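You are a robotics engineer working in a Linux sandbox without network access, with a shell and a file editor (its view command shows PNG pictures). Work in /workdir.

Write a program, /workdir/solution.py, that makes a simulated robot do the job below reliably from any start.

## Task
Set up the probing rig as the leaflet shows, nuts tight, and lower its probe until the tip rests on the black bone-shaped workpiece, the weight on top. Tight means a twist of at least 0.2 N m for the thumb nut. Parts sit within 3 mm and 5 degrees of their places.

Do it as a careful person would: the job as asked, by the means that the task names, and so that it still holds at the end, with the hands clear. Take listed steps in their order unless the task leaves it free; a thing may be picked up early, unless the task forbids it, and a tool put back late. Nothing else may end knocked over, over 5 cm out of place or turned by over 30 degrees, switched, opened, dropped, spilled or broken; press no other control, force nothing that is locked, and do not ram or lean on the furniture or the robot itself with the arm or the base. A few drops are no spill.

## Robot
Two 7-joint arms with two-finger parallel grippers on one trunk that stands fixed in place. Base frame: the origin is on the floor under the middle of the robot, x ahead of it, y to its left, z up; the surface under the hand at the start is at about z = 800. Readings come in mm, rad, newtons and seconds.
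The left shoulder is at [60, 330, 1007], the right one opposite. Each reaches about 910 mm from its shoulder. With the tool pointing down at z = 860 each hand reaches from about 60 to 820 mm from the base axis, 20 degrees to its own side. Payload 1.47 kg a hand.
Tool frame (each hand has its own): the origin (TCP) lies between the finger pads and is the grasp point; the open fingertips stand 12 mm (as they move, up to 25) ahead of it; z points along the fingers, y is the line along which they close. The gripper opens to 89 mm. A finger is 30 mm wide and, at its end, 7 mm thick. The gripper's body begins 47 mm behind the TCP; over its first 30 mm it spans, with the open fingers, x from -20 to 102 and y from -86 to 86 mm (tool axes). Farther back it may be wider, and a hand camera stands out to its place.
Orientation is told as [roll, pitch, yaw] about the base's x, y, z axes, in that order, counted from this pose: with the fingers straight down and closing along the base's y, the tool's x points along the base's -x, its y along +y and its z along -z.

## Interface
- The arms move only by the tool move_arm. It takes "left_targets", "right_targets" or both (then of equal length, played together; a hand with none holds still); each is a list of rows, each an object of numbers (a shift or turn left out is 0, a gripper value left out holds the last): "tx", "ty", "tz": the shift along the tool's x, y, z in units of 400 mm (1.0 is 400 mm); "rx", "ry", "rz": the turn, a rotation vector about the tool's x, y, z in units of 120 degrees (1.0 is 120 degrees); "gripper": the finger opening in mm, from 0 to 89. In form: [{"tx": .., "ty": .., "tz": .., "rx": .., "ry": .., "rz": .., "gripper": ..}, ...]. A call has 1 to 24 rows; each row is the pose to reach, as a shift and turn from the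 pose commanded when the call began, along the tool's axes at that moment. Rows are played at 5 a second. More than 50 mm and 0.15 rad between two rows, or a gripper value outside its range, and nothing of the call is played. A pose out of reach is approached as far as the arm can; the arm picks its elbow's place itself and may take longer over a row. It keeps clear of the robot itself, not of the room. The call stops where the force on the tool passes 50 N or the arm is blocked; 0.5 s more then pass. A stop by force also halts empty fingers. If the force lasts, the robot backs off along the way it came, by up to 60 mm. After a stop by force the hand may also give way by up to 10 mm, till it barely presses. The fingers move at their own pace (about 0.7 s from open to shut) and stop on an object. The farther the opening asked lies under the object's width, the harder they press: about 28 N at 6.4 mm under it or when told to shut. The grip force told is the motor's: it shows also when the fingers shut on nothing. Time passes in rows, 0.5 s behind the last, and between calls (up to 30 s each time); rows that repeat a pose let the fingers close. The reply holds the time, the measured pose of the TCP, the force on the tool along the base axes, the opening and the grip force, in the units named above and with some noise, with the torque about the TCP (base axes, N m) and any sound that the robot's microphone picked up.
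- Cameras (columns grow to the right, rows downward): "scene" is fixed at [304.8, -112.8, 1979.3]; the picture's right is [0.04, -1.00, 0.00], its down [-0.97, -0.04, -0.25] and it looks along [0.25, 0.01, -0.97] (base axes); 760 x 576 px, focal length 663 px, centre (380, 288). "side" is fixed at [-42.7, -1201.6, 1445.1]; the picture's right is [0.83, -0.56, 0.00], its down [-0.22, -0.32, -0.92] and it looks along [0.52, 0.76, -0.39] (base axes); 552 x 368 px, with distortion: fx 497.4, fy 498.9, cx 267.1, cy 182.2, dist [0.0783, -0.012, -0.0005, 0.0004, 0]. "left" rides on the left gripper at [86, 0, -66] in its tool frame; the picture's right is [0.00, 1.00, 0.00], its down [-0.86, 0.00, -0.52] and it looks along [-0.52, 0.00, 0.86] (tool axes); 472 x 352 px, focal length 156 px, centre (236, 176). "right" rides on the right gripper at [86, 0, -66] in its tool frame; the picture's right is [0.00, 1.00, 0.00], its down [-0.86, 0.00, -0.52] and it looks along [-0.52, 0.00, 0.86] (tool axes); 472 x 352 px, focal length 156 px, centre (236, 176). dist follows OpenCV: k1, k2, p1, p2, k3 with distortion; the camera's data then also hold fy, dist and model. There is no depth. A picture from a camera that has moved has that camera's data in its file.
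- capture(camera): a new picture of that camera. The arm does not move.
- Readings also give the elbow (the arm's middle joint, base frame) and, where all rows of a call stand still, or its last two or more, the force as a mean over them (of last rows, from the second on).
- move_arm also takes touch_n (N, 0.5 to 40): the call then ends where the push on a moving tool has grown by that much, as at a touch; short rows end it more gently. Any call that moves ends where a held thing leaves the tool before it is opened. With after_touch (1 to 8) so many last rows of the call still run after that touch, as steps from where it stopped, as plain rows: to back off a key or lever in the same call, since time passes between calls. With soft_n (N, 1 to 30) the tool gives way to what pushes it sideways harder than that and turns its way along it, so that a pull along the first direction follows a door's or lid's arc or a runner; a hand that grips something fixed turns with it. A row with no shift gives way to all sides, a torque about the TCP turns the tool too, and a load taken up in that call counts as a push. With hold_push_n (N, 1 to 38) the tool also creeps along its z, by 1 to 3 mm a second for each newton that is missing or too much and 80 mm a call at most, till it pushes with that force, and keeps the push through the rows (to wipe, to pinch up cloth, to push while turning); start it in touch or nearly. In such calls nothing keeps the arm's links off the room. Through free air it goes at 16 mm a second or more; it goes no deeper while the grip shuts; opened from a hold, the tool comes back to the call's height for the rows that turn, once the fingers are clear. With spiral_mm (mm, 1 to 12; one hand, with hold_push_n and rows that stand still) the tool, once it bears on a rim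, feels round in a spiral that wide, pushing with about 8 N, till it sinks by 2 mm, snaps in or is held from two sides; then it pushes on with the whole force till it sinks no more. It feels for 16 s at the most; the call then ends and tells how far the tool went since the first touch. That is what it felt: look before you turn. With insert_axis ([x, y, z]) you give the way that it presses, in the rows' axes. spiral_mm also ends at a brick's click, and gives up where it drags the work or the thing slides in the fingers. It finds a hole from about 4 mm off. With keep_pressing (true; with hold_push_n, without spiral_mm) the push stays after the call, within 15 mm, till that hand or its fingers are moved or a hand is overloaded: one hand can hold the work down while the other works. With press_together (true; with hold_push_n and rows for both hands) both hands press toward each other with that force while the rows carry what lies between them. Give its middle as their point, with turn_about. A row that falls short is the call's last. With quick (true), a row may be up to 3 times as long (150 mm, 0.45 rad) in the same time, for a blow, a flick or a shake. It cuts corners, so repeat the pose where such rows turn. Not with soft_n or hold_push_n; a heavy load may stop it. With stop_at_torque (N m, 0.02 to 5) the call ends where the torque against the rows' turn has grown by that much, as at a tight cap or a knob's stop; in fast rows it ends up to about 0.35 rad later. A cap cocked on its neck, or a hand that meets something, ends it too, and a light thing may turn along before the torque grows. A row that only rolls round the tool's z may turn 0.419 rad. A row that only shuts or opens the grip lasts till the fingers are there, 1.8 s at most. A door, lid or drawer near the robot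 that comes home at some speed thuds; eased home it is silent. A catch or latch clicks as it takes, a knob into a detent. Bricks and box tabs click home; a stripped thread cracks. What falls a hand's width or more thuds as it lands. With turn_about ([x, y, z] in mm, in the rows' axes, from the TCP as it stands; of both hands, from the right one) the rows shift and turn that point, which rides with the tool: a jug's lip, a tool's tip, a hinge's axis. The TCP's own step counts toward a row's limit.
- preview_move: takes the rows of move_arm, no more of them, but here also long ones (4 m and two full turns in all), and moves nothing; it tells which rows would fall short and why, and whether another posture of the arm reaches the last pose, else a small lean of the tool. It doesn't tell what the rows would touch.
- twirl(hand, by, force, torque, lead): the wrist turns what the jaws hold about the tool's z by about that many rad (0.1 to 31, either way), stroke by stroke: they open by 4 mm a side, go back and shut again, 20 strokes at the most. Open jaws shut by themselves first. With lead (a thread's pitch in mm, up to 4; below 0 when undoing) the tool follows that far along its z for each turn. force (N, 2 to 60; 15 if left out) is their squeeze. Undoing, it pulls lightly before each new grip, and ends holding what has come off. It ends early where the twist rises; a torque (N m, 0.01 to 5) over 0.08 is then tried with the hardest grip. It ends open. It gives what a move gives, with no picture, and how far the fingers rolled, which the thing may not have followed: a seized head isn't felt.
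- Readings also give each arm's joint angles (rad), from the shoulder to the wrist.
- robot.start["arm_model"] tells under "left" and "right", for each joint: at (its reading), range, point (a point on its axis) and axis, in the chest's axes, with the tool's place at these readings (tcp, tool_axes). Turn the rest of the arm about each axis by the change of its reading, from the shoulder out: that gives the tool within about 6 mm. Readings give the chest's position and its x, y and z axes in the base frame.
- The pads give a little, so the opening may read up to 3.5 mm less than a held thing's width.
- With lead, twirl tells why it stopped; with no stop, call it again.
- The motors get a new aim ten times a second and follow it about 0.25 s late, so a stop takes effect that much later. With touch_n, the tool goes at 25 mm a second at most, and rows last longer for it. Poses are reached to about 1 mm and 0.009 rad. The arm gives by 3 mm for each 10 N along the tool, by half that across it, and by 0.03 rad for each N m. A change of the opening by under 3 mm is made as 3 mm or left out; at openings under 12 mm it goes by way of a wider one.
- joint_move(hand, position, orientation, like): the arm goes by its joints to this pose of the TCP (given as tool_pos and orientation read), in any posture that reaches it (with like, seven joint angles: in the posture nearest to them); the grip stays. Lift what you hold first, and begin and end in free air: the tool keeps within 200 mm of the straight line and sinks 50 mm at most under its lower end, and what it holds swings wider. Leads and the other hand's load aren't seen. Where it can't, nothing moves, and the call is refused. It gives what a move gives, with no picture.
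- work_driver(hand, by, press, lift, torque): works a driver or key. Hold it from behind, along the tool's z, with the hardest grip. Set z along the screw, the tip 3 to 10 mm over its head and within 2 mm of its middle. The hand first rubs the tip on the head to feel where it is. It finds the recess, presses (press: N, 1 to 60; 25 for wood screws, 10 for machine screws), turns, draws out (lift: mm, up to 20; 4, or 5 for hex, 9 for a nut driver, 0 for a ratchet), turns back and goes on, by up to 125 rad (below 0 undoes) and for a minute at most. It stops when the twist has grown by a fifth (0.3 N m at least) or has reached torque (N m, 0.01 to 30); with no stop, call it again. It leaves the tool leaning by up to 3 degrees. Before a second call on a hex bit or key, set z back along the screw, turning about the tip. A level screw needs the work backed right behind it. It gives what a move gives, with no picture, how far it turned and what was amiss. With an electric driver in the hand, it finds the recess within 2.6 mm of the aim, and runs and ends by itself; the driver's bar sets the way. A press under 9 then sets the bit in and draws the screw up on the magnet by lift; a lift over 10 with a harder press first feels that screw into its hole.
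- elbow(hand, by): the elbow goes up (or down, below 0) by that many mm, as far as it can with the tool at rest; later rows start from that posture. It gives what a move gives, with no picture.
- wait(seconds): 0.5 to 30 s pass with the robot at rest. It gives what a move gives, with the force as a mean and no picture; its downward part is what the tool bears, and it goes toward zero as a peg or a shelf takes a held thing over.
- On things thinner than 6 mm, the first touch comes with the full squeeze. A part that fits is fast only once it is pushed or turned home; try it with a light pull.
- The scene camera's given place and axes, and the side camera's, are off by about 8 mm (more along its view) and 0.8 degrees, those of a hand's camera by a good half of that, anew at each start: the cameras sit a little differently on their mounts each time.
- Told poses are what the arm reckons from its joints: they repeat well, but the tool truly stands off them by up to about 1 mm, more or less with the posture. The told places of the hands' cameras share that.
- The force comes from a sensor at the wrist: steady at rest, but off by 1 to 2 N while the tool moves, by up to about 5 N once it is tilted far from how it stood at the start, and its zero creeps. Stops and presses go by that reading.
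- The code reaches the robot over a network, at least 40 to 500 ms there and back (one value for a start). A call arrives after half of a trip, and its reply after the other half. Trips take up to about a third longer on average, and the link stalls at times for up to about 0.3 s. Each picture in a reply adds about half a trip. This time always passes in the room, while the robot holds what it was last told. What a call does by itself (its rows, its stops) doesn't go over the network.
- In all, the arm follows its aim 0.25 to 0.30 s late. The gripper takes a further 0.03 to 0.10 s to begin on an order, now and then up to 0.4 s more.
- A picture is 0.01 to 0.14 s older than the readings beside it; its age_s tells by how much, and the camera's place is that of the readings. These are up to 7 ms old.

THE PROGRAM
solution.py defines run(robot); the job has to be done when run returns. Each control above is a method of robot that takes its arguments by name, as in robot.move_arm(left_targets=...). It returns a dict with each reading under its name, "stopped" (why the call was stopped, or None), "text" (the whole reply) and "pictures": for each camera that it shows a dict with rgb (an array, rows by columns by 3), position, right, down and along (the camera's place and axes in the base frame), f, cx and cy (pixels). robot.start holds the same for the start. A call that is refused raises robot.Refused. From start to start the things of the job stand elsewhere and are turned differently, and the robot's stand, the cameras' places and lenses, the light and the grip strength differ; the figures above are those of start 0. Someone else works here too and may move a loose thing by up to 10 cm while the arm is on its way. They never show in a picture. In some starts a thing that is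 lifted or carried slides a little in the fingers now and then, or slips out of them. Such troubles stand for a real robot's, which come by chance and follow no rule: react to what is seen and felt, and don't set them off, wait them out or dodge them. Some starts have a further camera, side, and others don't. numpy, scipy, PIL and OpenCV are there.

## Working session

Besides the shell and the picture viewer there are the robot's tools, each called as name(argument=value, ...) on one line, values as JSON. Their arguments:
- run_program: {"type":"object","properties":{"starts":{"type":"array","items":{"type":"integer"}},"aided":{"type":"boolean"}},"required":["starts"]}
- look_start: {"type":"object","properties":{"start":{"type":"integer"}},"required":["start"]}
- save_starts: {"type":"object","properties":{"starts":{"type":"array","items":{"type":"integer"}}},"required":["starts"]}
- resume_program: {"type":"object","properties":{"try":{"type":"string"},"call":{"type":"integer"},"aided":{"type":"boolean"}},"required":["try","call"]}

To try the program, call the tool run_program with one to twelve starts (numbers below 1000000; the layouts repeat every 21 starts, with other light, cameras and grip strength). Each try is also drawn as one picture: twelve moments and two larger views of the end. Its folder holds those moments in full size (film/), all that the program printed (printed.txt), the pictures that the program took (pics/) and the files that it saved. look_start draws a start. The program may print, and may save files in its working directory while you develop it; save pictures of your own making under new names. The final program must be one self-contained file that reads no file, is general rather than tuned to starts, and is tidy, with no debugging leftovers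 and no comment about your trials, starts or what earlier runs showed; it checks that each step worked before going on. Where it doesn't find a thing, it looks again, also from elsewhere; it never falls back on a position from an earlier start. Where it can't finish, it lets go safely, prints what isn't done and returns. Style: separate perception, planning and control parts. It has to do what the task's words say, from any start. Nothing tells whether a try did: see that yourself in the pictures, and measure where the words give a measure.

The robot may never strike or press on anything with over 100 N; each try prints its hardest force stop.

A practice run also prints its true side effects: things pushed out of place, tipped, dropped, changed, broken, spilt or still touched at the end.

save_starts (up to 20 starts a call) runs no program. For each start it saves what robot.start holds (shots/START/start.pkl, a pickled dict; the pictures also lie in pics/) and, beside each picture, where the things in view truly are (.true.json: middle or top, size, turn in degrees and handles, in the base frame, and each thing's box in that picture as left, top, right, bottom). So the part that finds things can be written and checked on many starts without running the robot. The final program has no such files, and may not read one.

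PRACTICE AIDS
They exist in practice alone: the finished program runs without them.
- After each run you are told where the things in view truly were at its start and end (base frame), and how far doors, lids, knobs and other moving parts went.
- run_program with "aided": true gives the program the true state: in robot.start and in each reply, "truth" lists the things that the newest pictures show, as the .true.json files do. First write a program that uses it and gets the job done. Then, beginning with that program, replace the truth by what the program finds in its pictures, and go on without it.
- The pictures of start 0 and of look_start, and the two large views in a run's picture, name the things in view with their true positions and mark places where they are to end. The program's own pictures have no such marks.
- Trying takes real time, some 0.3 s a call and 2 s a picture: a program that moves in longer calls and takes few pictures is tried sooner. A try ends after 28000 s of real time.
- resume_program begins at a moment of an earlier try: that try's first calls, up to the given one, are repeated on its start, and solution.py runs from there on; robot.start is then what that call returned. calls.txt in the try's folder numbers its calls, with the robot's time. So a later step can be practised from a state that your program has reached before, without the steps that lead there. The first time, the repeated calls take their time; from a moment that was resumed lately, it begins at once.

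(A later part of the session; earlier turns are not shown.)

```bash
cd /workdir && cat src/d_planning.py
```

```text
# ======================================================================================================================
# Planning
# ======================================================================================================================

# A price, then the room beside and under the fingers, then the room beside and under the rest of the hand.
CLEARANCES = ((3.0, 1.5, 1.2, 6.0, 4.0), (1.0, 3.0, 1.2, 9.0, 7.0), (0.4, 4.5, 1.2, 13.5, 11.0), (0.2, 6.0, 1.2, 19.5, 16.0),
              (0.0, 6.0, 3.0, 19.5, 16.0))
PICK_GAP, RELEASE_GAP = 12.0, 9.0

# Small turns about the tool's x and y, with a price, by which the hand may stand askew where nothing better is in reach.
SQUARE = [(0.0, 0.0, 0.0)]
PICK_SKEWS = SQUARE + [(side * angle, 0.0, 0.7 + 8.0 * angle) for side in (-1, 1) for angle in (0.05, 0.1, 0.2, 0.4, 0.6)]
NUT_SKEWS = SQUARE + [(*(angle * way), 40.0 * angle) for angle in (0.025, 0.05) for way in circle(1.0, count=8)]


class Arm:
    """The kinematics of one arm, worked out for many postures at once."""

    def __init__(self, start, hand):
        model = start["arm_model"][hand]
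        chest = pose(start["chest position"], rotation_from_axes(start["chest axes"]))
        self.zero = np.array(model["at"])
        self.low, self.high = np.transpose(model["range"]) + [[0.06], [-0.06]]
        self.low[3] = 0.55
        self.points, self.axes = apply(chest, model["point"]), unit(np.array(model["axis"]) @ chest[:3, :3].T)
        self.tool = chest @ pose(model["tcp"], rotation_from_axes(model["tool_axes"]))
        self.shoulder = self.points[0]
        self.crosses = np.cross(np.eye(3), self.axes[:, None])

    def forward(self, joints):
        """The tool's poses, and a point on each joint's axis with that axis."""
        change = (joints - self.zero)[..., None, None]
        spins = np.eye(3) + np.sin(change) * self.crosses + (1 - np.cos(change)) * (self.crosses @ self.crosses)
        rotation, shift, points, axes = np.tile(np.eye(3), (len(joints), 1, 1)), 0.0, [], []
        for k in range(7):
            points.append(rotation @ self.points[k] + shift)
            axes.append(rotation @ self.axes[k])
            rotation = rotation @ spins[:, k]
            shift = points[k] - rotation @ self.points[k]
        return pose(shift, rotation) @ self.tool, np.stack(points, 1), np.stack(axes, 1)

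    def solve(self, tools, near=None):
        """Postures for the tool poses, and how awkward each is (infinite where there is none)."""
        joints = self._guess(tools) if near is None else np.tile(near, (len(tools), 1)) if near.ndim == 1 else near
        steps = 24 if near is None else 12
        for step in range(steps + 1):
            reached, points, axes = self.forward(joints)
            error = np.c_[(tools[:, :3, 3] - reached[:, :3, 3]) / 300,
                          np.cross(reached[:, :3, :3], tools[:, :3, :3], axis=1).sum(2) / 2]
            if step == steps:
                break
            effect = np.concatenate([np.cross(axes, reached[:, None, :3, 3] - points) / 300, axes], 2)
            effect[:, 2] *= 0.5
            pull = -joints * [0, 0, 1.0, 0, 0.05, 0, 0] * (near is None and step < steps - 8)
            wanted = error - np.einsum("nji,nj->ni", effect, pull)
            damping = np.eye(6) * (2e-4 + 0.02 * np.sum(error ** 2, 1))[:, None, None]
            change = pull + (effect @ np.linalg.solve(np.swapaxes(effect, 1, 2) @ effect + damping, wanted[..., None]))[..., 0]
            change[:, 2] *= 0.5
            joints = joints + change * np.minimum(1.0, 0.5 / (np.abs(change).max(1, keepdims=True) + 1e-9))
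            if near is None:
                joints[:, 6] = (joints[:, 6] + np.pi) % (2 * np.pi) - np.pi
            joints[:, :6] = np.clip(joints[:, :6], self.low[:6], self.high[:6])
        size = np.abs(joints)
        awkward = (5.0 * np.maximum(1.05 - joints[:, 3], 0.0) + 5.0 * np.maximum(joints[:, 3] - 2.75, 0.0)
                   + 0.12 * size[:, 6] + 3.0 * np.maximum(size[:, 6] - 2.5, 0.0) + 0.5 * size[:, 2]
                   + 0.4 * size[:, 4] * np.exp(-joints[:, 5] ** 2) + 3.0 * np.maximum(size[:, 4] - 2.2, 0.0))
        parallel = np.sum(reached[:, :3, :3] * tools[:, :3, :3], (1, 2)) > 2.9
        exact = parallel & (np.linalg.norm(error, axis=1) < 3e-3) & (size[:, 6] < self.high[6])
        return joints, np.where(exact, awkward, np.inf)

    def _guess(self, tools):
        outward = tools[:, :3, 3] - 200.0 * tools[:, :3, 2] - self.shoulder
        joints = np.tile([0.0, 0.2, 0.0, 1.8, 0.0, 1.0, 0.0], (len(tools), 1))
        joints[:, 0] = np.sign(self.axes[0, 2]) * np.arctan2(outward[:, 1], outward[:, 0])
        reached = self.forward(joints)[0]
        rest = np.swapaxes(swing(reached[:, :3, 2], tools[:, :3, 2]) @ reached[:, :3, :3], 1, 2) @ tools[:, :3, :3]
        joints[:, 6] = np.sign(self.axes[6] @ self.tool[:3, 2]) * heading(rest)
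        return joints

    def forearm(self, joints):
        """Points under the wrist and the forearm."""
        points = self.forward(joints)[1]
        spine = points[:, 5:6] + np.array([0.0, 0.15, 0.3, 0.5])[:, None] * (points[:, 3:4] - points[:, 5:6])
        rim = np.vstack([at_height(circle(60.0, count=8), -45.0), [[0.0, 0.0, -70.0]]])
        return (spine[:, :, None] + rim).reshape(len(joints), -1, 3)


@functools.cache
def hand_skin(opening):
    """Points on the fingers and on the rest of the hand, in the tool's frame."""
    return np.float32(box_skin(finger_boxes(opening), 6.5)), np.float32(box_skin(housing_boxes(opening), 13.0))


def crowding(terrain, tools, opening):
    """A cost for how near the hand comes to things at each pose; infinite where it would touch."""
    fingers, housing = hand_skin(round(opening))
    cost, left = np.full(len(tools), np.inf), np.arange(len(tools))
    tools = np.float32(tools)
    left = left[terrain.headroom(apply(tools, np.vstack([fingers[::9], housing[::9]])), 1.5) > 0.0]
    fingers, housing = apply(tools[left], fingers), apply(tools[left], housing)
    clear = np.arange(len(left))
    for price, finger_margin, finger_room, housing_margin, housing_room in CLEARANCES:
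        clear = clear[terrain.headroom(fingers[clear], finger_margin) > finger_room]
        clear = clear[terrain.headroom(housing[clear], housing_margin) > housing_room]
        cost[left[clear]] = price
    return cost


def travel_room(terrain, tools, opening, load=()):
    """How far the hand and its load stay above the things round them."""
    points = np.vstack([*(skin[::2] for skin in hand_skin(round(opening))), np.reshape(load, (-1, 3))])
    return terrain.headroom(apply(tools, points), 19.5)


def plan_route(arm, terrain, start, goal, opening, load=()):
    """Postures to pass through, the last being the goal, so that straight moves of the joints stay clear."""
    def clear(route, wanted):
        path = np.vstack([np.linspace(a, b, int(np.abs(b - a).max() / 0.02) + 2)
                          for a, b in itertools.pairwise([start] + route)])
        tools = arm.forward(path)[0]
        room = np.minimum(travel_room(terrain, tools, opening, load), terrain.headroom(arm.forearm(path), 19.5))
        from_ends = np.minimum(*(np.linalg.norm(tools[:, :3, 3] - tools[k, :3, 3], axis=1) for k in (0, -1)))
        return np.all(room > np.minimum(min(room[0], room[-1], 12.0) - 4.0 + 0.2 * from_ends, wanted))

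    @functools.cache
    def lifted(end, height):
        joints = (start, goal)[end]
        tool = arm.forward(joints[None])[0]
        inward = unit((arm.shoulder - tool[0, :3, 3]) * [1, 1, 0])
        postures, costs = arm.solve(shifted(tool, height * UP + np.outer([0.0, 0.4, 0.8, 1.3], height * inward)), joints)
        return [postures[np.argmax(costs < 3.0)]] if height and np.any(costs < 3.0) else []

    folded = [np.r_[joints[0], -0.4, 0.0, 1.75, joints[4:]] for joints in (start, goal)]
    heights = sorted(itertools.product((0.0, 50.0, 100.0, 170.0, 250.0), repeat=2), key=sum)
    for wanted, middle, (leave, arrive) in itertools.product((35.0, 15.0), ([], folded), heights):
        route = lifted(0, leave) + middle + lifted(1, arrive) + [goal]
        if clear(route, wanted):
            return route
    raise Setback("there is no clear way for the arm")


def plan_view(arm, terrain, target, facing, distance, lean, opening, load=()):
    """A tool pose and posture from which the hand's camera sees the target well, or None."""
    options = lattice(np.radians([0, -20, 20, -45, 45, -75, 75, -110, 110]), np.radians([0, 12, 24, 36, -10]),
                      [0.0, 30.0, 60.0, 100.0, 150.0])
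    rotations = tool_rotation(facing + options[:, 0], lean + options[:, 1])
    offsets = CAMERA_PLACE + np.outer(distance + options[:, 2], [-0.34, 0.0, 0.94])
    tools = pose(target - np.einsum("nij,nj->ni", rotations, offsets), rotations)
    free = np.flatnonzero(travel_room(terrain, tools, opening, load) > 15.0)
    if not len(free):
        return None
    joints, costs = arm.solve(tools[free])
    costs = 0.5 * costs + np.abs(options[free]) @ [1.0, 1.5, 0.015]
    costs[terrain.headroom(arm.forearm(joints), 19.5) < 20.0] = np.inf
    best = np.argmin(costs)
    return (tools[free[best]], joints[best]) if np.isfinite(costs[best]) else None


def plan_perch(arm, terrain, tool, joints, least, opening, load=()):
    """The lowest pose and posture, at least so far over a tool pose, that the arm can travel to and from."""
    options = lattice(least + np.arange(0.0, 160.0, 12.0), [0.0, 6.0, 14.0, 28.0, 50.0])
    inward = unit((arm.shoulder - tool[:3, 3]) * [1, 1, 0])
    tools = shifted(tool, np.outer(options[:, 0], UP) + np.outer(options[:, 1], inward))
    postures, costs = arm.solve(tools, joints)
    costs = 0.3 * costs + options @ [0.02, 0.1]
    costs[travel_room(terrain, tools, opening, load) < 12.0] = np.inf
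    if not np.isfinite(costs.min()):
        raise Setback("there is no room for the hand over the place")
    return tools[costs.argmin()], postures[costs.argmin()]


class Grasps:
    """The ways to hold a shape: tool poses in its frame, with pinch points, widths and costs."""

    def __init__(self, shape):
        self.shape = shape
        rows = []
        for grip in shape.grips:
            facings = [grip.angle] if shape.round else [grip.angle, grip.angle + np.pi]
            leans = np.radians(np.arange(-175.0, 181.0, 5.0))
            for lean in leans[np.abs(leans) <= grip.most_lean]:
                for tool, height, cost in self._pad_places(grip, lean):
                    rows += [(pose([*grip.place, 0.0], about("z", facing)) @ tool, [*grip.place, height], grip.width,
                              grip.price + cost) for facing in facings]
        self.tools, self.pinches, self.widths, self.costs = (np.array(column) for column in zip(*rows))
        self.axial = (self.tools[:, 2, 2] < -0.999) & (apart(self.tools[:, :3, 3], np.zeros(3)) < 0.5)

    def _pad_places(self, grip, lean):
        """Places of the pads on the grip's line, each with the height of the contact and a cost for a weak hold."""
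        tip, rotation = finger_reach(grip.width), tool_rotation(0.0, lean)
        side = 1.0 if lean >= 0.0 else -1.0
        corners = np.array([[-15.0, 0.0, tip], [15.0, 0.0, tip]]) @ rotation.T
        line = at_height(np.zeros((1, 2)), 0.0) + np.outer(np.arange(grip.low + 0.5, grip.high), UP)
        centred = np.max(side * (corners[:, 0] - (tip - 9.0) * rotation[0, 2]))
        reaches = [centred] + [reach for reach in (4.4, 9.0) if self.shape.round and reach < centred - 2.0]
        for reach in reaches:
            for level in np.arange(grip.low - 28.3, grip.high, 2.0 if grip.high - grip.low < 30.0 else 3.0):
                tool = pose([side * (reach - np.max(side * corners[:, 0])), 0.0, level - corners[:, 2].min()], rotation)
                x, _, z = apply(inverse(tool), line).T
                inset = np.clip(np.minimum(15.0 - np.abs(x), np.minimum(tip - z, z - tip + 26.0)), 0.0, 5.0)
                if inset.sum() > 11.0 and apply(inverse(tool), self.shape.skin)[:, 2].min() > -38.0:
                    height = inset @ line[:, 2] / inset.sum()
                    lever = np.linalg.norm(np.r_[grip.place, height] - self.shape.anchor)
                    yield tool, height, (20.0 + 0.4 * lever) / inset.sum() + 0.03 * abs(reach - centred)


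grasps_of = functools.cache(Grasps)


def same_poses(shape, frame):
    """The poses in which a shape takes up the same room."""
    if not shape.round:
        return frame @ pose(np.zeros(3), about("z", [0.0, np.pi][:1 + shape.reversible]))
    across = unit(np.cross(UP, frame[:3, 2]) + [0.0, 1e-4, 0.0])
    across = unit(across - (across @ frame[:3, 2]) * frame[:3, 2])
    frame = pose(frame[:3, 3], np.stack([np.cross(across, frame[:3, 2]), across, frame[:3, 2]], 1))
    if abs(frame[2, 2]) > 0.9:
        rolls = np.arange(0.0, 360.0, 15.0)
    else:
        rolls = np.add.outer([0.0, 180.0], [0.0, -5.0, 5.0, -15.0, 15.0, -30.0, 30.0]).ravel()
    poses = frame @ pose(np.zeros(3), about("z", np.radians(rolls)))
    if shape.reversible and frame[2, 2] < 0.9:
        poses = np.vstack([poses, poses @ pose(shape.height * UP, about("x", np.pi))])
    return poses


@dataclass
class Stance:
    """How the hand stands at a part: the part's pose, the tool's pose and the arm's posture."""

    part: np.ndarray
    tool: np.ndarray
    joints: np.ndarray


class Station:
    """A place where a part rests or is to go, with the cost of each grasp there for each arm.

    `depth` is how far the part has to go straight up to be free, and `gap` how much wider than the part the fingers
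    open. `axial` allows only grasps from which the part can be screwed; tool poses near `shunned` ones cost more."""

    def __init__(self, shape, frame, arms, terrain, depth, gap, skews=SQUARE, axial=False, shunned=()):
        self.frame, self.arms, self.terrain, self.depth, self.gap = frame, arms, terrain, depth, gap
        self.grasps = grasps = grasps_of(shape)
        skews, parts = np.array(skews), same_poses(shape, frame)
        pinches = np.einsum("gij,gj->gi", inverse(grasps.tools)[:, :3], np.c_[grasps.pinches, np.ones(len(grasps.costs))])
        spins = turn(np.c_[skews[:, :2], np.zeros(len(skews))])
        askew = pose(pinches[:, None] - np.einsum("sij,gj->gsi", spins, pinches), spins)
        self.parts = np.repeat(parts, len(skews), axis=0)
        self.tools = np.float32(parts)[None, :, None] @ np.float32(grasps.tools[:, None] @ askew)[:, None]
        self.tools = self.tools.reshape(len(grasps.costs), -1, 4, 4)
        self.prices = self._first_sift() + np.tile(skews[:, 2], len(parts))
        self.prices[axial & ~grasps.axial] = np.inf
        for tool in shunned:
            self.prices += 1.5 * ((np.linalg.norm(self.tools[..., :3, 3] - tool[:3, 3], axis=-1) < 15.0)
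                                  & (np.sum(self.tools[..., :3, :3] * tool[:3, :3], (-1, -2)) > 2.8))
        self.floor = self.prices.min(1)
        self.costs = np.full((len(arms), len(grasps.costs)), np.nan)
        self.stances = {}

    def _first_sift(self):
        """A price for the hand's lean, or infinity where one of its outermost corners would plainly hit something."""
        leans = np.arccos(np.clip(-self.tools[..., 2, 2], -1.0, 1.0))
        camera_low = np.maximum(-self.tools[..., 2, 0], 0.0)
        prices = np.where((leans < 1.7) & (camera_low < 0.8), 0.8 * leans + 1.5 * camera_low ** 2, np.inf)
        for width in np.unique(self.grasps.widths):
            boxes = finger_boxes(width)[::3] + housing_boxes(width + self.gap)[:6]
            corners = np.float32(np.vstack([lattice(x, y, z[1:]) for x, y, z in boxes]))
            chosen = np.isfinite(prices) & (self.grasps.widths == width)[:, None]
            prices[chosen] += np.where(self.terrain.headroom(apply(self.tools[chosen], corners), 1.5) > 1.2, 0.0, np.inf)
        return prices

    def rate(self, grasps):
        """The costs of these grasps here, for each arm."""
        fresh = grasps[np.isnan(self.costs[0, grasps])]
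        self.costs[:, fresh] = np.inf
        rows, options = np.nonzero(np.isfinite(self.prices[fresh]))
        rows = fresh[rows]
        tools, prices = np.float64(self.tools[rows, options]), self.prices[rows, options]
        for width in np.unique(self.grasps.widths[rows]):
            same = self.grasps.widths[rows] == width
            prices[same] += np.maximum(*(crowding(self.terrain, tools[same], width + gap) for gap in (0.0, self.gap)))
        for number, arm in enumerate(self.arms):
            wrists = tools[:, :3, 3] - 247.0 * tools[:, :3, 2]
            near = np.flatnonzero(np.isfinite(prices) & (np.linalg.norm(wrists - arm.shoulder, axis=1) < 730.0))
            if not len(near):
                continue
            joints, awkward = arm.solve(tools[near])
            awkward = np.maximum(awkward, arm.solve(raised(tools[near], max(self.depth + 8.0, 30.0)), joints)[1])
            awkward[self.terrain.headroom(arm.forearm(joints), 19.5) < 10.0] = np.inf
            for k, posture, cost in zip(near, joints, prices[near] + 0.5 * awkward):
                if cost < self.costs[number, rows[k]]:
                    self.costs[number, rows[k]] = cost
                    self.stances[number, rows[k]] = Stance(self.parts[options[k]], tools[k], posture)
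        return self.costs[:, grasps]


@dataclass
class Move:
    """One arm takes a part from one station to another in one grasp."""

    cost: float
    arm: int
    grasp: int
    source: Station
    target: Station

    @property
    def pick(self):
        return self.source.stances[self.arm, self.grasp]

    @property
    def place(self):
        return self.target.stances[self.arm, self.grasp]

    @property
    def width(self):
        return self.source.grasps.widths[self.grasp]

    @property
    def hold(self):
        """The part's pose in the tool's frame."""
        return inverse(self.source.grasps.tools[self.grasp])

    def placing(self, frame, hold):
        """The tool's pose that sets the part, held as it now is, in a new frame of the target."""
        askew = self.hold @ inverse(self.place.part) @ self.place.tool
        return frame @ inverse(self.target.frame) @ self.place.part @ inverse(hold) @ askew


def plan_move(source, target, limit=np.inf):
    """The cheapest move between two stations that costs less than `limit`, or None."""
    grasps = source.grasps
    floor = grasps.costs + source.floor + target.floor
    order = np.argsort(floor)
    best = None
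    for batch in np.array_split(order, len(order) // 24 + 1):
        batch = batch[floor[batch] + 0.3 < limit]
        if not len(batch):
            break
        batch = batch[np.isfinite(source.rate(batch).min(0))]
        costs = grasps.costs[batch] + source.rate(batch) + target.rate(batch)
        if len(batch) and costs.min() < limit:
            arm, k = np.unravel_index(costs.argmin(), costs.shape)
            limit = costs.min()
            best = Move(limit, int(arm), int(batch[k]), source, target)
    return best


def free_spots(bench, terrain, arms, near, size, count=3):
    """Roomy spots on the table, within easy reach and not far from a point."""
    points = apply(bench, lattice(np.arange(-290.0, 100.0, 15.0), np.arange(-510.0, 560.0, 15.0), [0.0]))
    rooms = np.zeros(len(points))
    for radius in np.arange(12.0, 200.0, 12.0):
        rings = points[:, None] + at_height(circle(radius, count=int(radius / 2) + 6), 0.0)
        rooms[(rooms == radius - 12.0) & (terrain.height(rings, 7.5).max(1) <= TABLE_LEVEL + 0.5)] = radius
    arm = min(arms, key=lambda one: np.linalg.norm(one.shoulder - near))
    reach = np.linalg.norm((points - arm.shoulder)[:, :2], axis=1)
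    costs = np.abs(reach - 420.0) / 100 + np.linalg.norm(points - near, axis=1) / 250 - np.minimum(rooms, size + 100.0) / 35
    costs[(rooms < size + 15.0) | (reach < 230.0)] = np.inf
    spots = []
    while len(spots) < count and np.isfinite(costs.min()):
        spots.append(points[costs.argmin()])
        costs[np.linalg.norm(points - spots[-1], axis=1) < 110.0] = np.inf
    return spots


def rest_stations(shape, spots, arms, terrain, lying):
    """Stations where a part can be stood or laid on the table."""
    if shape.round:
        count = 6 if shape.reversible else 12
        rotations = about("z", np.arange(count) * np.pi / 6) @ about("y", np.pi / 2) if lying else np.eye(3)[None]
    else:
        rotations = about("z", np.arange(4 if shape.reversible else 8) * np.pi / 4)
    if not spots or (lying and shape not in (DOWEL, COLUMN, BALL, BUSH, NUT, PROBE)) or (shape is PROBE and not lying):
        return []
    return [Station(shape, frame, arms, terrain, 0.0, RELEASE_GAP) for frame in resting_poses(shape, np.array(spots), rotations)]


def plan_transfer(source, goal, rests):
    """The first move on the cheapest way to the goal: straight there, or by way of one or two rests on the table.

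    `rests(lying)` gives the stations at which the part can be stood or laid down."""
    rest_price, dear = 3.0, 14.0
    best = plan_move(source, goal, dear)
    limit = best.cost if best else 3 * dear
    onward = {}
    for lying in (False, True):
        if limit < (rest_price + 2.5) * (1 + lying) and not (lying and not onward):
            break
        standing = dict(onward)
        for rest in rests(lying):
            first = plan_move(source, rest, min(dear, limit - rest_price - 1.0))
            if lying and first is None:
                continue
            ways = [(goal, 0.0)] + [(station, cost + rest_price) for station, cost in standing.items()]
            onward[rest] = np.inf
            for station, cost in ways:
                move = plan_move(rest, station, min(dear, onward[rest] - cost, limit - cost - rest_price))
                onward[rest] = move.cost + cost if move else onward[rest]
            if first and first.cost + rest_price + onward[rest] < limit:
                best, limit = first, first.cost + rest_price + onward[rest]
    return best


class Planner:
    """Chooses which part to take next, with which arm and how."""

    def __init__(self, world, arms):
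        self.world, self.arms, self.shunned = world, arms, []

    def next_move(self, step):
        """A part and a move that bring the step nearer, and whether the move ends in the step's place."""
        world = self.world
        in_the_way = world.in_the_way(step)
        for other in in_the_way:
            if other.shape is not step.shape and (move := self._aside(other)):
                return other, move, False
        parts = sorted(world.at_hand(step.shape),
                       key=lambda part: (part not in in_the_way, abs(part.pose[2, 2]) < 0.95, -part.support))
        for part in parts:
            if way := self._towards(step, part, world.terrain(part)):
                return part, *way
        for part, other in itertools.product(parts, world.loose):
            nearness = min(apart(other.centre, point) for point in (part.centre, world.goal(step)[:3, 3]))
            if (other is not part and nearness < part.shape.size + other.shape.size + 90.0
                    and self._towards(step, part, world.terrain(part, other)) and (move := self._aside(other))):
                return other, move, False
        raise Setback(f"there is no way to take the {step.shape.name}", parts[0].centre)

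    def cut_short(self, move):
        """The move changed so that the held part goes to a rest on the table, or else back to where it came from."""
        shape = move.source.grasps.shape
        rests = self._rests(Part(shape, move.source.frame), self.world.terrain())
        for lying in (False, True):
            costs = {rest: rest.rate(np.array([move.grasp]))[move.arm, 0] for rest in rests(lying)}
            if costs and np.isfinite(min(costs.values())):
                return Move(move.cost, move.arm, move.grasp, move.source, min(costs, key=costs.get))
        return Move(move.cost, move.arm, move.grasp, move.source, move.source)

    def screwing(self, step):
        """A move on the spot that tells how to hold a step's nut on its seat."""
        seat = self._goal(step, self.world.terrain(step))
        move = plan_move(seat, seat)
        if move is None:
            raise Setback(f"there is no way to turn the {step.shape.name}")
        return move

    def _towards(self, step, part, terrain):
        goal, rests = self._goal(step, terrain), self._rests(part, terrain)
        for source in self._sources(part, terrain):
            if move := plan_transfer(source, goal, rests):
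                return move, move.target is goal
        return None

    def _aside(self, part):
        terrain = self.world.terrain(part)
        rests = self._rests(part, terrain)
        for source, lying in itertools.product(self._sources(part, terrain), (False, True)):
            if moves := [move for rest in rests(lying) if (move := plan_move(source, rest))]:
                return min(moves, key=lambda move: move.cost)
        return None

    def _sources(self, part, terrain):
        depth = max(0.0, -terrain.headroom(part.skin, 9.0))
        for skews in (SQUARE, PICK_SKEWS):
            yield Station(part.shape, part.pose, self.arms, terrain, depth, PICK_GAP, skews, shunned=self.shunned)

    def _goal(self, step, terrain):
        return Station(step.shape, self.world.goal(step), self.arms, terrain, step.stroke, RELEASE_GAP,
                       NUT_SKEWS if step.thread else SQUARE, step.thread > 0.0, self.shunned)

    def _rests(self, part, terrain):
        spots = functools.cache(lambda: free_spots(self.world.bench, terrain, self.arms, part.centre, part.shape.size))
        return functools.cache(lambda lying: rest_stations(part.shape, spots(), self.arms, terrain, lying))
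```

```bash
cd /workdir && cat src/e_control.py
```

```text
# ======================================================================================================================
# Control
# ======================================================================================================================

ROLL_RANGE, NUT_OPENING = 2.6, 38.0
SIDEWAYS_GIVE = 0.15


class Hand:
    """One arm with its gripper and camera; `load` is the part that it holds, told in the tool's frame."""

    def __init__(self, robot, name):
        self.robot, self.name, self.reply = robot, name, robot.start
        self.arm = Arm(robot.start, name)
        self.aim = self.tool
        self.mount = inverse(self.tool) @ told_camera(robot.start["pictures"][name])
        self.seat = np.eye(4)
        self.load, self.load_width = None, 0.0
        self.rest = pose([300.0, np.sign(self.arm.shoulder[1]) * 480.0, 1080.0], tool_rotation(0.0))

    def read(self, quantity):
        return np.array(self.reply[f"{self.name}_{quantity}"], float)

    @property
    def tool(self):
        return pose(self.read("tool_pos"), rotation_from_reading(self.read("orientation")))

    @property
    def joints(self):
        return self.read("joint angles")

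    @property
    def opening(self):
        return float(self.read("width"))

    @property
    def load_skin(self):
        return self.load.skin[::3] if self.load else ()

    def call(self, control, aim, **arguments):
        """Makes a call, keeping track of the commanded pose and the load; tells why the call stopped early, if it did."""
        self.reply = getattr(self.robot, control)(**arguments)
        stopped = self.reply["stopped"]
        distance, angle = gap(aim, self.tool)
        self.aim = self.tool if stopped or distance > 2.5 or angle > 0.025 else aim
        if self.load and (self.opening < self.load_width - 5.0 or "left the tool" in str(stopped)):
            load, self.load = self.load, None
            self.wait(1.5)
            if self.opening > 3.0:
                self.load, self.load_width = load, self.opening
            raise Setback(f"the {load.shape.name} slipped", apply(self.tool, load.centre))
        return stopped

    def play(self, poses, opening=None, **options):
        rows = []
        for step in inverse(self.aim) @ np.array(poses):
            values = np.r_[step[:3, 3] / 400.0, turn_vector(step[:3, :3]) / np.radians(120.0)]
            rows.append(dict(zip(("tx", "ty", "tz", "rx", "ry", "rz"), values.tolist())))
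            if opening is not None:
                rows[-1]["gripper"] = float(np.clip(opening, 0.0, 89.0))
        return self.call("move_arm", poses[-1], **{f"{self.name}_targets": rows}, **options)

    def wait(self, seconds=0.5):
        self.call("wait", self.aim, seconds=seconds)

    def grip(self, opening):
        self.play([self.aim] * 2, opening)

    def line(self, target, step=25.0, **options):
        """Moves straight to a pose, in rows of about `step` mm."""
        distance, angle = gap(self.aim, target)
        count = int(np.clip(np.ceil(max(distance / step, angle / 0.1)), 1, 24))
        return self.play(between(self.aim, target, np.arange(1, count + 1) / count), **options)

    def feel(self, target, force=4.0, step=2.0):
        """Moves straight to a pose until something resists; tells whether something did."""
        legs = int(gap(self.aim, target)[0] // (24 * step)) + 1
        return any(self.line(leg, step, touch_n=force) for leg in between(self.aim, target, np.arange(1, legs + 1) / legs))

    def glide(self, target, force=8.0):
        """Moves straight to a pose through what should be free air."""
        if self.feel(target, force, 5.0):
            raise Setback("the hand met something on its way")

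    def roll(self, angle, shift=np.zeros(3), step=0.3, **options):
        """Turns about the tool's own axis, with a small shift on the way."""
        count = int(abs(angle) / step) + 1
        shares = np.arange(1, count + 1) / count
        return self.play(shifted(self.aim @ pose(np.zeros(3), about("z", shares * angle)), np.outer(shares, shift)), **options)

    def swing(self, joints, tool=None):
        """Goes by the joints to a posture, in as many legs as the arm takes."""
        tool = self.arm.forward(joints[None])[0][0] if tool is None else tool
        change = np.abs(joints - self.joints).max()
        if change < 2.0:
            try:
                if self.call("joint_move", tool, hand=self.name, position=tool[:3, 3].tolist(),
                             orientation=reading_from_rotation(tool[:3, :3]).tolist(), like=joints.tolist()):
                    raise Setback("the arm was stopped on its way", self.tool[:3, 3])
                return
            except self.robot.Refused:
                if change < 0.4:
                    raise
        self.swing((self.joints + joints) / 2)
        if np.abs(joints - self.joints).max() > 0.9 * change:
            raise Setback("the arm did not take the posture that it was to")
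        self.swing(joints, tool)

    def travel(self, terrain, tool, joints):
        """Goes through free air to a pose in the given posture."""
        for posture in plan_route(self.arm, terrain, self.joints, joints, self.opening, self.load_skin)[:-1]:
            self.swing(posture)
        self.swing(joints, tool)

    def hover(self, terrain, stance, height):
        """Travels to a place at least so far over a stance."""
        self.travel(terrain, *plan_perch(self.arm, terrain, stance.tool, stance.joints, height, self.opening, self.load_skin))

    def rise(self, terrain, height):
        """Goes straight up by `height`, and on until the arm is free to travel."""
        start, joints = self.aim, self.joints
        if height > 1.0:
            self.glide(raised(start, height), 12.0)
        perch = plan_perch(self.arm, terrain, start, joints, height, self.opening, self.load_skin)[0]
        if gap(self.aim, perch)[0] > 3.0:
            self.glide(perch, 12.0)

    def park(self, terrain):
        if gap(self.tool, self.rest)[0] > 20.0:
            self.travel(terrain, self.rest, self.arm.solve(self.rest[None])[0][0])

    def look(self):
        self.wait()
        picture = self.robot.capture(camera=self.name)["pictures"][self.name]
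        return View(picture, self.tool @ self.mount, self.seat, self.tool, self.opening)

    def look_from(self, terrain, target, vantages):
        """Views of a point from each (turn from straight ahead, distance, lean) that the arm can get to."""
        views = []
        for turned, distance, lean in vantages:
            facing = np.arctan2(*(target - self.arm.shoulder)[1::-1]) + turned
            vantage = plan_view(self.arm, terrain, target, facing, distance, lean, self.opening, self.load_skin)
            if vantage is not None:
                self.travel(terrain, *vantage)
                views.append(self.look())
        return views

    def lift_to_clear(self, tool, top):
        """How far over this pose the tool has to be for the fingers to pass over the height `top`."""
        return max(0.0, top + 6.0 - apply(tool, hand_skin(round(self.opening))[0])[:, 2].min())

    def take(self, load, width):
        """Shuts the fingers on a part that is this wide between them; tells how wide they stand if they missed it."""
        opening = self.opening
        self.grip(0.0)
        if width - 5.0 < self.opening < width + 3.0:
            self.load, self.load_width = load, self.opening
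            return None
        missed = self.opening
        self.grip(opening)
        return missed

    def let_go(self):
        """Opens the fingers and takes them up past the part that they held."""
        top = apply(self.tool, self.load.skin)[:, 2].max()
        self.load = None
        self.grip(self.opening + 2.5 + RELEASE_GAP)
        self.glide(raised(self.aim, self.lift_to_clear(self.tool, top)))

    def set_down(self):
        """Lowers the load onto whatever is under it, and lets it go."""
        lowest = apply(self.tool, self.load.skin)[:, 2].min()
        self.feel(raised(self.aim, min(-3.0, TABLE_LEVEL - lowest - 10.0)), 2.5, 1.5)
        self.let_go()

    def slide_home(self, target, stroke):
        """Lowers the load until it bottoms, feeling round for the opening where it lands on a rim."""
        def short():
            return self.tool[2, 3] - target[2, 3]

        for _ in range(3):
            self.feel(raised(self.aim, target[2, 3] - 3.5 - self.aim[2, 3]))
            before = short()
            if before < 2.5:
                return
            self.play([self.aim] * 2, hold_push_n=10.0, spiral_mm=4.0, insert_axis=(target[:3, :3].T @ -UP).tolist())
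            self.line(raised(self.aim, 4.0))
            self.aim = self.tool
            self.feel(raised(self.aim, -6.0))
            if before - short() < 1.5:
                break
        if short() > min(stroke - 3.0, 10.0):
            raise Setback(f"the {self.load.shape.name} did not go home")

    def screw(self, angle):
        """Turns a gripped nut along its thread; tells whether it came to a stop."""
        return self.roll(angle, -angle / (2 * np.pi) * THREAD_PITCH * UP, stop_at_torque=0.12)

    def run_down(self, seat, thread):
        """Turns the nut between the open fingers down to its seat, stroke by stroke; `seat` is the tool's place there."""
        sink = ROLL_RANGE / np.pi * THREAD_PITCH
        for _ in range(int(thread / sink) + 3):
            self.roll(-ROLL_RANGE - self.joints[6], seat + sink * UP - self.aim[:3, 3], 0.4)
            self.grip(0.0)
            if abs(self.opening - 2 * NUT.radius) > 5.0:
                self.grip(NUT_OPENING)
                raise Setback("the fingers did not close on the nut")
            stopped = self.screw(2 * ROLL_RANGE)
            self.grip(NUT_OPENING)
            if stopped:
                return

    def wring(self, top):
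        """Presses the shut fingertips on a nut's top and turns, which gives more twist than their grip on its rim does.

        `top` is the tool's place when they touch the seated nut. Gives the twist that the nut bore."""
        self.roll(-self.joints[6], top + 10.0 * UP - self.aim[:3, 3], 0.4)
        self.wait()
        idle_force, idle_torque = self.read("contact_force"), self.read("wrist_torque")
        if not self.feel(raised(self.aim, -14.0)) or self.tool[2, 3] - top[2] > 3.0:
            raise Setback("the nut is not on its seat")
        self.play([self.aim] * 10, hold_push_n=38.0)
        twist = 0.0
        for _ in range(5):
            pushed = (self.read("contact_force") - idle_force) * [1.0, 1.0, 0.0]
            self.roll(0.12, SIDEWAYS_GIVE * pushed, 0.07, hold_push_n=38.0)
            twist = max(twist, (idle_torque - self.read("wrist_torque")) @ self.tool[:3, 2])
        self.line(raised(self.aim, 26.0), 5.0)
        return twist
```

```bash
cd /workdir && cat src/f_job.py
```

```text
# ======================================================================================================================
# The job
# ======================================================================================================================

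# Vantages are (turn from straight ahead, distance, lean); sights are points in the bench's frame, on its left side.
BASE_VANTAGES = [(0.0, 260.0, 0.3), (-2.2, 190.0, 0.0), (-1.2, 190.0, 0.5), (0.0, 190.0, 0.0), (1.2, 190.0, 0.5),
                 (2.2, 190.0, 0.0)]
WIDE_VANTAGES = [(-2.0, 190.0, 0.1), (-0.8, 190.0, 0.4), (0.0, 220.0, 0.0), (0.8, 190.0, 0.4), (2.0, 190.0, 0.1)]
CLOSE_VANTAGES = [(-1.3, 135.0, 0.25), (0.0, 135.0, 0.1), (1.3, 135.0, 0.25)]
TRAY_SIGHTS = [(-110, 190), (-10, 190), (85, 190), (85, 330), (-10, 330), (-110, 330), (-110, 470), (-10, 470), (85, 470)]
OUTER_SIGHTS = [(40, 560), (-130, 580), (-270, 500), (-270, 340), (-270, 180), (-270, 30), (-130, 30), (10, 30), (140, 60)]
MOST_SETBACKS, MOST_ACTIONS = 9, 45


class Job:
    """Carries out the leaflet's steps, one hand at a time."""

    def __init__(self, robot):
        self.robot = robot
        self.troubles = (Setback, robot.Refused)
        self.hands = [Hand(robot, "left"), Hand(robot, "right")]
        self.hand = self.hands[0]
        self.world = self.planner = self.move = None
        self.tightened = []

    def take_turn(self, hand):
        """Gets the other hand out of the way."""
        for other in self.hands:
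            if other is not hand:
                other.park(self.world.terrain())
        self.hand = hand
        return hand

    # Looking

    def take_bearings(self):
        """Finds the bench, the base, the true seats of the hands' cameras, the trays and the parts."""
        for overview in self.overviews():
            try:
                self.world = World(overview)
                for side, hand in enumerate(self.hands):
                    self.survey_side(side, self.find_base(self.take_turn(hand)))
            except self.troubles as trouble:
                print(f"Looking again: {trouble}")
                continue
            self.world.unexplored = []
            self.planner = Planner(self.world, [hand.arm for hand in self.hands])
            return
        raise Setback("the bench and the base were not made out")

    def overviews(self):
        """Views of the whole bench: from the scene camera, then from each hand held high."""
        unknown = Terrain(TABLE_LEVEL + 170.0, [])
        for looker in (None, *self.hands, None):
            for hand in self.hands:
                hand.park(unknown)
            if looker:
                looker.look_from(unknown, np.array([560.0, 0.0, TABLE_LEVEL]), [(0.0, 430.0, 0.3)])
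            camera = looker.name if looker else "scene"
            picture = self.robot.capture(camera=camera)["pictures"][camera]
            yield View(picture, told_camera(picture))

    def find_base(self, hand):
        """Looks at the base from all round, which also shows how the hand's camera sits."""
        world = self.world
        hand.seat = np.eye(4)
        views = hand.look_from(world.terrain(), world.base[:3, 3], BASE_VANTAGES)
        if len(views) < 3:
            raise Setback("the base is out of reach")
        first = find_print(views[0], world.base, 35.0, np.radians([-3.0, 0.0, 3.0, 177.0, 180.0, 183.0]))
        guess = pose([*first.pose[:2, 3], world.base[2, 3]], about("z", heading(first.pose)))
        fits = [first] + [find_print(view, guess, 25.0, np.zeros(1)) for view in views[1:]]
        sightings = [(view, found) for view, found in zip(views, fits) if found.support > 0.3]
        if len(sightings) < 3:
            raise Setback("the base's pattern was not made out")
        world.base, hand.seat = calibrate(sightings, guess)
        for view in views:
            view.correct(hand.seat)
        return views

    def look_over(self, side, sights):
        terrain, views = self.world.terrain(), []
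        for k, (x, y) in enumerate(sights):
            target = apply(self.world.bench, [x, (1 - 2 * side) * y, 10.0])
            views += self.hands[side].look_from(terrain, target, [(1.0 if k % 2 else -1.0, 180.0, 0.1)])
        return views

    def survey_side(self, side, views):
        """Finds one tray and the parts that belong on it."""
        world = self.world
        views = views + self.look_over(side, TRAY_SIGHTS)
        world.trays[side] = find_plate(TRAY, views, world.bench @ pose([*TRAY_PLACES[side], 0.0]), 70.0, 0.15)
        if side == 0:
            world.bench = find_plate(BOARD, views, world.bench, 45.0, 0.05)
        points = apply(world.bench, lattice(np.arange(-200.0, 150.0, 4.0), (1 - 2 * side) * np.arange(60.0, 600.0, 4.0), [0.0]))
        points = points[world.ground().height(points) < TABLE_LEVEL + 10.0]
        for shape in TRAY_PARTS[side]:
            world.search(shape, views, points)

    def look_round(self, spot, vantages):
        """Views of a spot by the nearer hand, and by the other if those are too few."""
        views = []
        for hand in sorted(self.hands, key=lambda hand: apart(hand.arm.shoulder, spot) - 60.0 * (hand is self.hand)):
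            if len(views) < 3:
                views += self.take_turn(hand).look_from(self.world.terrain(), spot, vantages)
        if not views:
            raise Setback("a place cannot be looked at")
        return views

    def examine(self, step, part):
        """Finds a doubtful part anew in close views."""
        part.examined = True
        views = self.look_round(part.centre, CLOSE_VANTAGES)
        self.world.loose.remove(part)
        self.world.review(step, views, part.centre, 35.0)

    def sweep(self, step):
        """Searches the whole table for a step's part, at last also taking faint signs and parts that lie on others."""
        world = self.world
        world.unexplored = [apply(world.bench, prism(TABLE_OUTLINE, 0.0, 85.0))]
        self.hand.rise(world.terrain(), 0.0)
        sides = []
        for side, hand in enumerate(self.hands):
            self.take_turn(hand)
            points = lattice(np.arange(-370.0, 200.0, 4.0), (1 - 2 * side) * np.arange(-40.0, 640.0, 4.0), [0.0])
            sides.append((self.look_over(side, TRAY_SIGHTS + OUTER_SIGHTS), apply(world.bench, points)))
        world.unexplored = []
        for (least, on_top), (views, points) in itertools.product(
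                [(World.SURE, False), (World.LIKELY, False), (World.LIKELY, True), (0.26, False)], sides):
            if not world.at_hand(step.shape):
                world.search(step.shape, views, points, least, on_top)
        if not world.at_hand(step.shape):
            raise Setback(f"the {step.shape.name} was not found", world.goal(step)[:3, 3])

    # Handling

    def pick(self, hand, part, move):
        """Takes a part, after two looks on the way down have shown that it is where it was."""
        world = self.world
        relative = inverse(part.pose) @ move.pick.tool
        hand.grip(move.width + PICK_GAP)
        over = hand.lift_to_clear(move.pick.tool, part.skin[:, 2].max())
        hand.hover(world.terrain(), move.pick, over + 35.0)
        views = []
        for _ in range(2):
            views.append(hand.look())
            missing = world.gone(views) if world.follow_part(part, views) else [part]
            if missing:
                world.loose.remove(missing[0])
                raise Setback(f"the {missing[0].shape.name} is not where it was", missing[0].centre)
            hand.glide(raised(part.pose @ relative, over))
        tool = part.pose @ relative
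        touched = hand.feel(tool) and hand.tool[2, 3] - tool[2, 3] > 2.5
        world.loose.remove(part)
        load = Part(part.shape, shifted(move.hold, (inverse(hand.tool) @ tool)[:3, 3] * [1.0, 0.0, 1.0]))
        missed = move.width if touched else hand.take(load, move.width)
        if missed is not None:
            self.planner.shunned.append(move.pick.tool)
            world.decoys += [part] * (missed < 3.0)
            raise Setback(f"the fingers did not get hold of the {part.shape.name}", part.centre)
        hand.rise(world.terrain(), max(20.0, move.source.depth + 8.0))

    def carry(self, hand, move):
        """Brings the load over its target and checks how it sits in the fingers; gives the views taken on the way down."""
        hand.hover(self.world.terrain(), move.place, move.target.depth + 45.0)
        views = [hand.look()]
        hand.glide(raised(move.place.tool, move.target.depth + 20.0))
        views.append(hand.look())
        hand.load.pose = self.world.follow_load(hand.load, views, move.pick.tool[2, :3])
        return views

    def put_down(self, hand, move):
        world, shape = self.world, hand.load.shape
        self.carry(hand, move)
        tool = move.placing(move.target.frame, hand.load.pose)
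        hand.glide(raised(tool, move.target.depth + 12.0))
        hand.feel(raised(tool, -4.0), 2.5, 1.5)
        world.loose.append(Part(shape, settled(shape, hand.tool @ hand.load.pose, world.ground()), examined=True))
        hand.let_go()
        hand.rise(world.terrain(), 20.0)

    def mount(self, hand, move, step):
        """Sets the load in its place, and looks whether it stays there."""
        world = self.world
        views = self.carry(hand, move)
        if not world.follow_base(views, hand.load):
            raise Setback("the base is not where it was", world.base[:3, 3])
        world.follow_mates(step, views, hand.load)
        tool = move.placing(world.goal(step), hand.load.pose)
        hand.glide(raised(tool, step.stroke + 12.0))
        try:
            hand.slide_home(raised(tool, step.thread), step.stroke - step.thread)
        except Setback:
            self.planner.shunned.append(move.place.tool)
            raise
        if step.thread:
            hand.screw(max(0.0, ROLL_RANGE - hand.joints[6]))
        world.mounted[step] = inverse(world.base) @ raised(world.goal(step), step.thread)
        try:
            hand.let_go()
            views = [hand.look()]
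            hand.rise(world.terrain(), 35.0)
            views.append(hand.look())
        finally:
            del world.mounted[step]
        world.follow_base(views)
        found = world.find_on_place(step, views)
        if found.support < World.PRESENT or not world.in_place(step, found.pose):
            raise Setback(f"the {step.shape.name} is not seen in its place", world.goal(step)[:3, 3])
        world.mounted[step] = inverse(world.base) @ found.pose

    def tighten(self, step):
        """Screws a nut down to its seat and makes it tight."""
        world = self.world
        self.move = move = self.planner.screwing(step)
        hand = self.take_turn(self.hands[move.arm])
        hand.grip(NUT_OPENING)
        hand.hover(world.terrain(), move.place, 45.0)
        if not world.follow_base([hand.look()]):
            raise Setback("the base is not where it was", world.base[:3, 3])
        tool = move.placing(world.goal(step), move.hold)
        hand.glide(raised(tool, 25.0))
        hand.glide(tool)
        hand.run_down(tool[:3, 3], step.thread)
        hand.glide(raised(hand.aim, 30.0))
        hand.grip(0.0)
        top = apply(world.goal(step), NUT.height * UP) - finger_reach(0.0) * tool[:3, 2]
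        twist = 0.0
        for _ in range(3):
            if twist < 1.3 * TIGHT:
                twist = max(twist, hand.wring(top))
        if twist < 1.1 * TIGHT:
            raise Setback(f"the nut bore only {twist:.2f} N m")
        world.mounted[step] = pose(step.place)
        self.tightened.append(step)
        hand.rise(world.terrain(), 20.0)

    # Getting on

    def finished(self, step):
        return bool(self.world) and step in self.world.mounted and (not step.thread or step in self.tightened)

    def advance(self, step):
        """Does the next thing that the step needs."""
        world = self.world
        if step in world.mounted:
            self.tighten(step)
        elif world.doubtful():
            self.examine(step, min(world.doubtful(), key=lambda part: apart(part.centre, self.hand.tool[:3, 3])))
        elif not world.at_hand(step.shape):
            self.sweep(step)
        else:
            part, self.move, direct = self.planner.next_move(step)
            hand = self.take_turn(self.hands[self.move.arm])
            self.pick(hand, part, self.move)
            if direct:
                self.mount(hand, self.move, step)
            else:
                self.put_down(hand, self.move)

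    def unload(self):
        """Sets aside what the hand holds or, if that fails, sets it down where it is."""
        hand = self.hand
        try:
            if hand.load:
                depth = -self.world.terrain().headroom(apply(hand.tool, hand.load.skin), 9.0)
                hand.rise(self.world.terrain(), depth + 10.0)
                self.put_down(hand, self.planner.cut_short(self.move))
        except self.troubles:
            if hand.load:
                hand.set_down()

    def recover(self, step, spot):
        """Frees the hand, and finds anew what lies round the spot where something went wrong."""
        world = self.world
        spot = np.r_[spot[:2], world.ground().height(spot) + 15.0]
        self.unload()
        world.unexplored = [prism(circle(140.0, spot[:2]), TABLE_LEVEL, TABLE_LEVEL + 80.0)]
        try:
            self.hand.rise(world.terrain(), 0.0)
            views = self.look_round(spot, WIDE_VANTAGES)
        finally:
            world.unexplored = []
        world.review(step, views, spot, 150.0)

    def do(self, step):
        """Works at a step until it is finished, starting afresh after each setback."""
        setbacks, spot = 0, None
        for _ in range(MOST_ACTIONS):
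            try:
                if spot is not None:
                    self.recover(step, spot)
                    spot = None
                if self.finished(step):
                    return
                self.advance(step)
            except self.troubles as trouble:
                setbacks += 1
                if setbacks > MOST_SETBACKS:
                    raise
                print(f"Trying again: {trouble}")
                if spot is None:
                    spot = getattr(trouble, "spot", None)
                    spot = self.hand.tool[:3, 3] if spot is None else spot
        raise Setback(f"the {step.shape.name} did not get to its place")

    def retire(self):
        """Lets go of anything that is still held, and takes the hands clear."""
        try:
            self.unload()
            self.hand.rise(self.world.terrain(), 0.0)
            for hand in sorted(self.hands, key=lambda hand: hand is not self.hand):
                hand.park(self.world.terrain())
        except self.troubles as trouble:
            print(f"The hands may not be clear: {trouble}")


def run(robot):
    job = Job(robot)
    try:
        job.take_bearings()
        for step in STEPS:
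            job.do(step)
    except job.troubles as trouble:
        print(f"Giving up: {trouble}")
    if job.world:
        job.retire()
    left = [f"tightening of a {step.shape.name}" if job.world and step in job.world.mounted else step.shape.name
            for step in STEPS if not job.finished(step)]
    print("Not done: " + ", ".join(left) if left else "The rig is set up.")
```

```bash
cd /workdir && cat lg.py && cat dev/dv.py && cat dev/r1.py && ls runs | tail -12 && df -h /workdir /tmp | head
```

```text
import sys,glob,re
def err(l):
    m=re.search(r'TRUTH \[([^\]]*)\]',l)
    return max(abs(float(x)) for x in m.group(1).split()) if m else 0
for d in sorted(glob.glob(f'runs/{sys.argv[1]}*')):
    print('#####',d); L=open(d+'/log.txt').read().split('\n'); mode=sys.argv[2] if len(sys.argv)>2 else 's'
    if mode in('s','S'):
        out=''
        for l in L:
            n=l[1:].split(' ')[0]
            if '=== STEP' in l: out+='\n'+l.split('STEP')[1][:9]+f'@{n}'
            elif 'PLAN' in l: out+=' '+re.sub(r'.*tilt (\d+) sup \S+ (\w) cost (\S+) grasp \S+ lean (\S+) (.{3}).*',r'[t\1 \2\3 \4 \5]',l).replace(' 0>0 dir','').replace(' dir','').replace('t0 ','')
            elif 'SETBACK' in l: out+=f' !{n} '+l.split('SETBACK')[1][:70]
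            elif 'spiral' in l: out+=f' spiral@{n}'
            elif 'NOTE' in l: out+=f' {n}:'+l.split('NOTE')[1][:90]
            elif 'Error' in l: out+=' '+l[:100]
            elif ' END' in l: out+='\n'+l
            elif mode=='S' and ' fit ' in l and err(l)>2.5: out+=f" {l.split()[4][:9]}@{n}e{err(l):.0f}"
        print(out[1:])
    else:
        a,b=int(sys.argv[2]),int(sys.argv[3]); on=False
        for l in L:
            if l.startswith('['): on=a<=int(l[1:].split(' ')[0])<=b
            if on and ' wait ' not in l and not('joint' in l and 'STOP' not in l and len(sys.argv)<5): print(re.sub(r' +',' ',re.sub(r'^\[(\d+) \S+ \S+\]',r'\1',l)).replace('[ ','[').replace(' ]',']').replace('touch_n=','t').replace('move_','m').replace('. ',' ').replace('.]',']')[:260])
from rig import *
import rig,pickle,glob,sys,time,os
from data import draw,zoom,NAMES,SH
from vw import sheet
np.set_printoptions(precision=2,suppress=True,linewidth=200)
ALL=list(STUDS)+STEPS
if os.path.exists('/workdir/pics/a.png'): os.remove('/workdir/pics/a.png')
def mkworld(s):
    w=World.__new__(World); w.base,w.bench,w.trays,w.unexplored=s['base'],s['bench'],s['trays'],s['unexplored']; w.decoys=[Part(SH[n],P) for n,P in s.get('decoys',[])]
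    w.loose=[Part(SH[n],*r) for n,*r in s['loose']]; w.mounted={ALL[i]:P for i,P in s['mounted'].items()}; return w
def rd(run): return sorted(glob.glob(f'/workdir/runs/{run}*'))[0]
def lv(run,n):
    n=min(ns(run),key=lambda k:abs(k-n))
    d=pickle.load(open(f'{rd(run)}/dbg/v{n:04d}.pkl','rb')); v=View(d['picture'],d['told'],d['seat'],d['tool'],d['opening']); v.rgb=d['picture']['rgb']; v.truth=d['truth']; v.n=n
    v.load=d['load'] and Part(SH[d['load'][0]],d['load'][1]); v.world=mkworld(d['world']); return v
def ns(run): return [int(f[-8:-4]) for f in sorted(glob.glob(f'{rd(run)}/dbg/v*.pkl'))]
def items(v): return [(p.shape,p.pose) for p in v.world.things()]+([(v.load.shape,v.tool@v.load.pose,(0,0,255))] if v.load else [])
if __name__=='__main__':
    run=sys.argv[1]; mode=sys.argv[2]; ims=[]
    for n in map(int,sys.argv[3:]):
        v=lv(run,n)
        if mode[0]=='h': ims.append(zoom(v,items(v) if mode=='h' else [],apply(v.tool,[0,0,25.]),55,400))
        else: ims.append(draw(v,items(v) if mode=='f' else [],1.5))
    sheet(ims,min(len(ims),3 if mode[0]=='h' else 2),'a.png')
from dv import *
class R: Refused=KeyError
def mkjob(run,i):
    st=pickle.load(open(f'{rd(run)}/dbg/step{i:02d}.pkl','rb')); r=R(); r.start=st['start']; j=Job(r); j.world=mkworld(st['world']); j.planner=Planner(j.world,[h.arm for h in j.hands]); return j
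def show(j,step):
    t=time.time(); part,m,direct=j.planner.next_move(step); L=lambda T:np.degrees(np.arccos(-T[2,2]))*np.sign(T[2,0]+1e-3)
    print(part.shape.name,part.centre.round(0),f'tilt {np.degrees(tilt(part.pose)):.0f}','LR'[m.arm],f'cost {m.cost:.1f} lean {L(m.pick.tool):.0f}>{L(m.place.tool):.0f}',direct,'depth %.0f'%m.source.depth,'%.1fs'%(time.time()-t)); return part,m,direct
if __name__=='__main__':
    j=mkjob(sys.argv[1],int(sys.argv[2])); show(j,STEPS[int(sys.argv[2])])
013_start3
014_start3
015_start3
016_start3
017_start3
018_start3
019_start0
019_start1
019_start2
019_start3
019_start4
019_start5
Filesystem      Size  Used Avail Use% Mounted on
/dev/vda        252G  3.9G   78G   5% /
/dev/vda        252G  3.9G   78G   5% /
```

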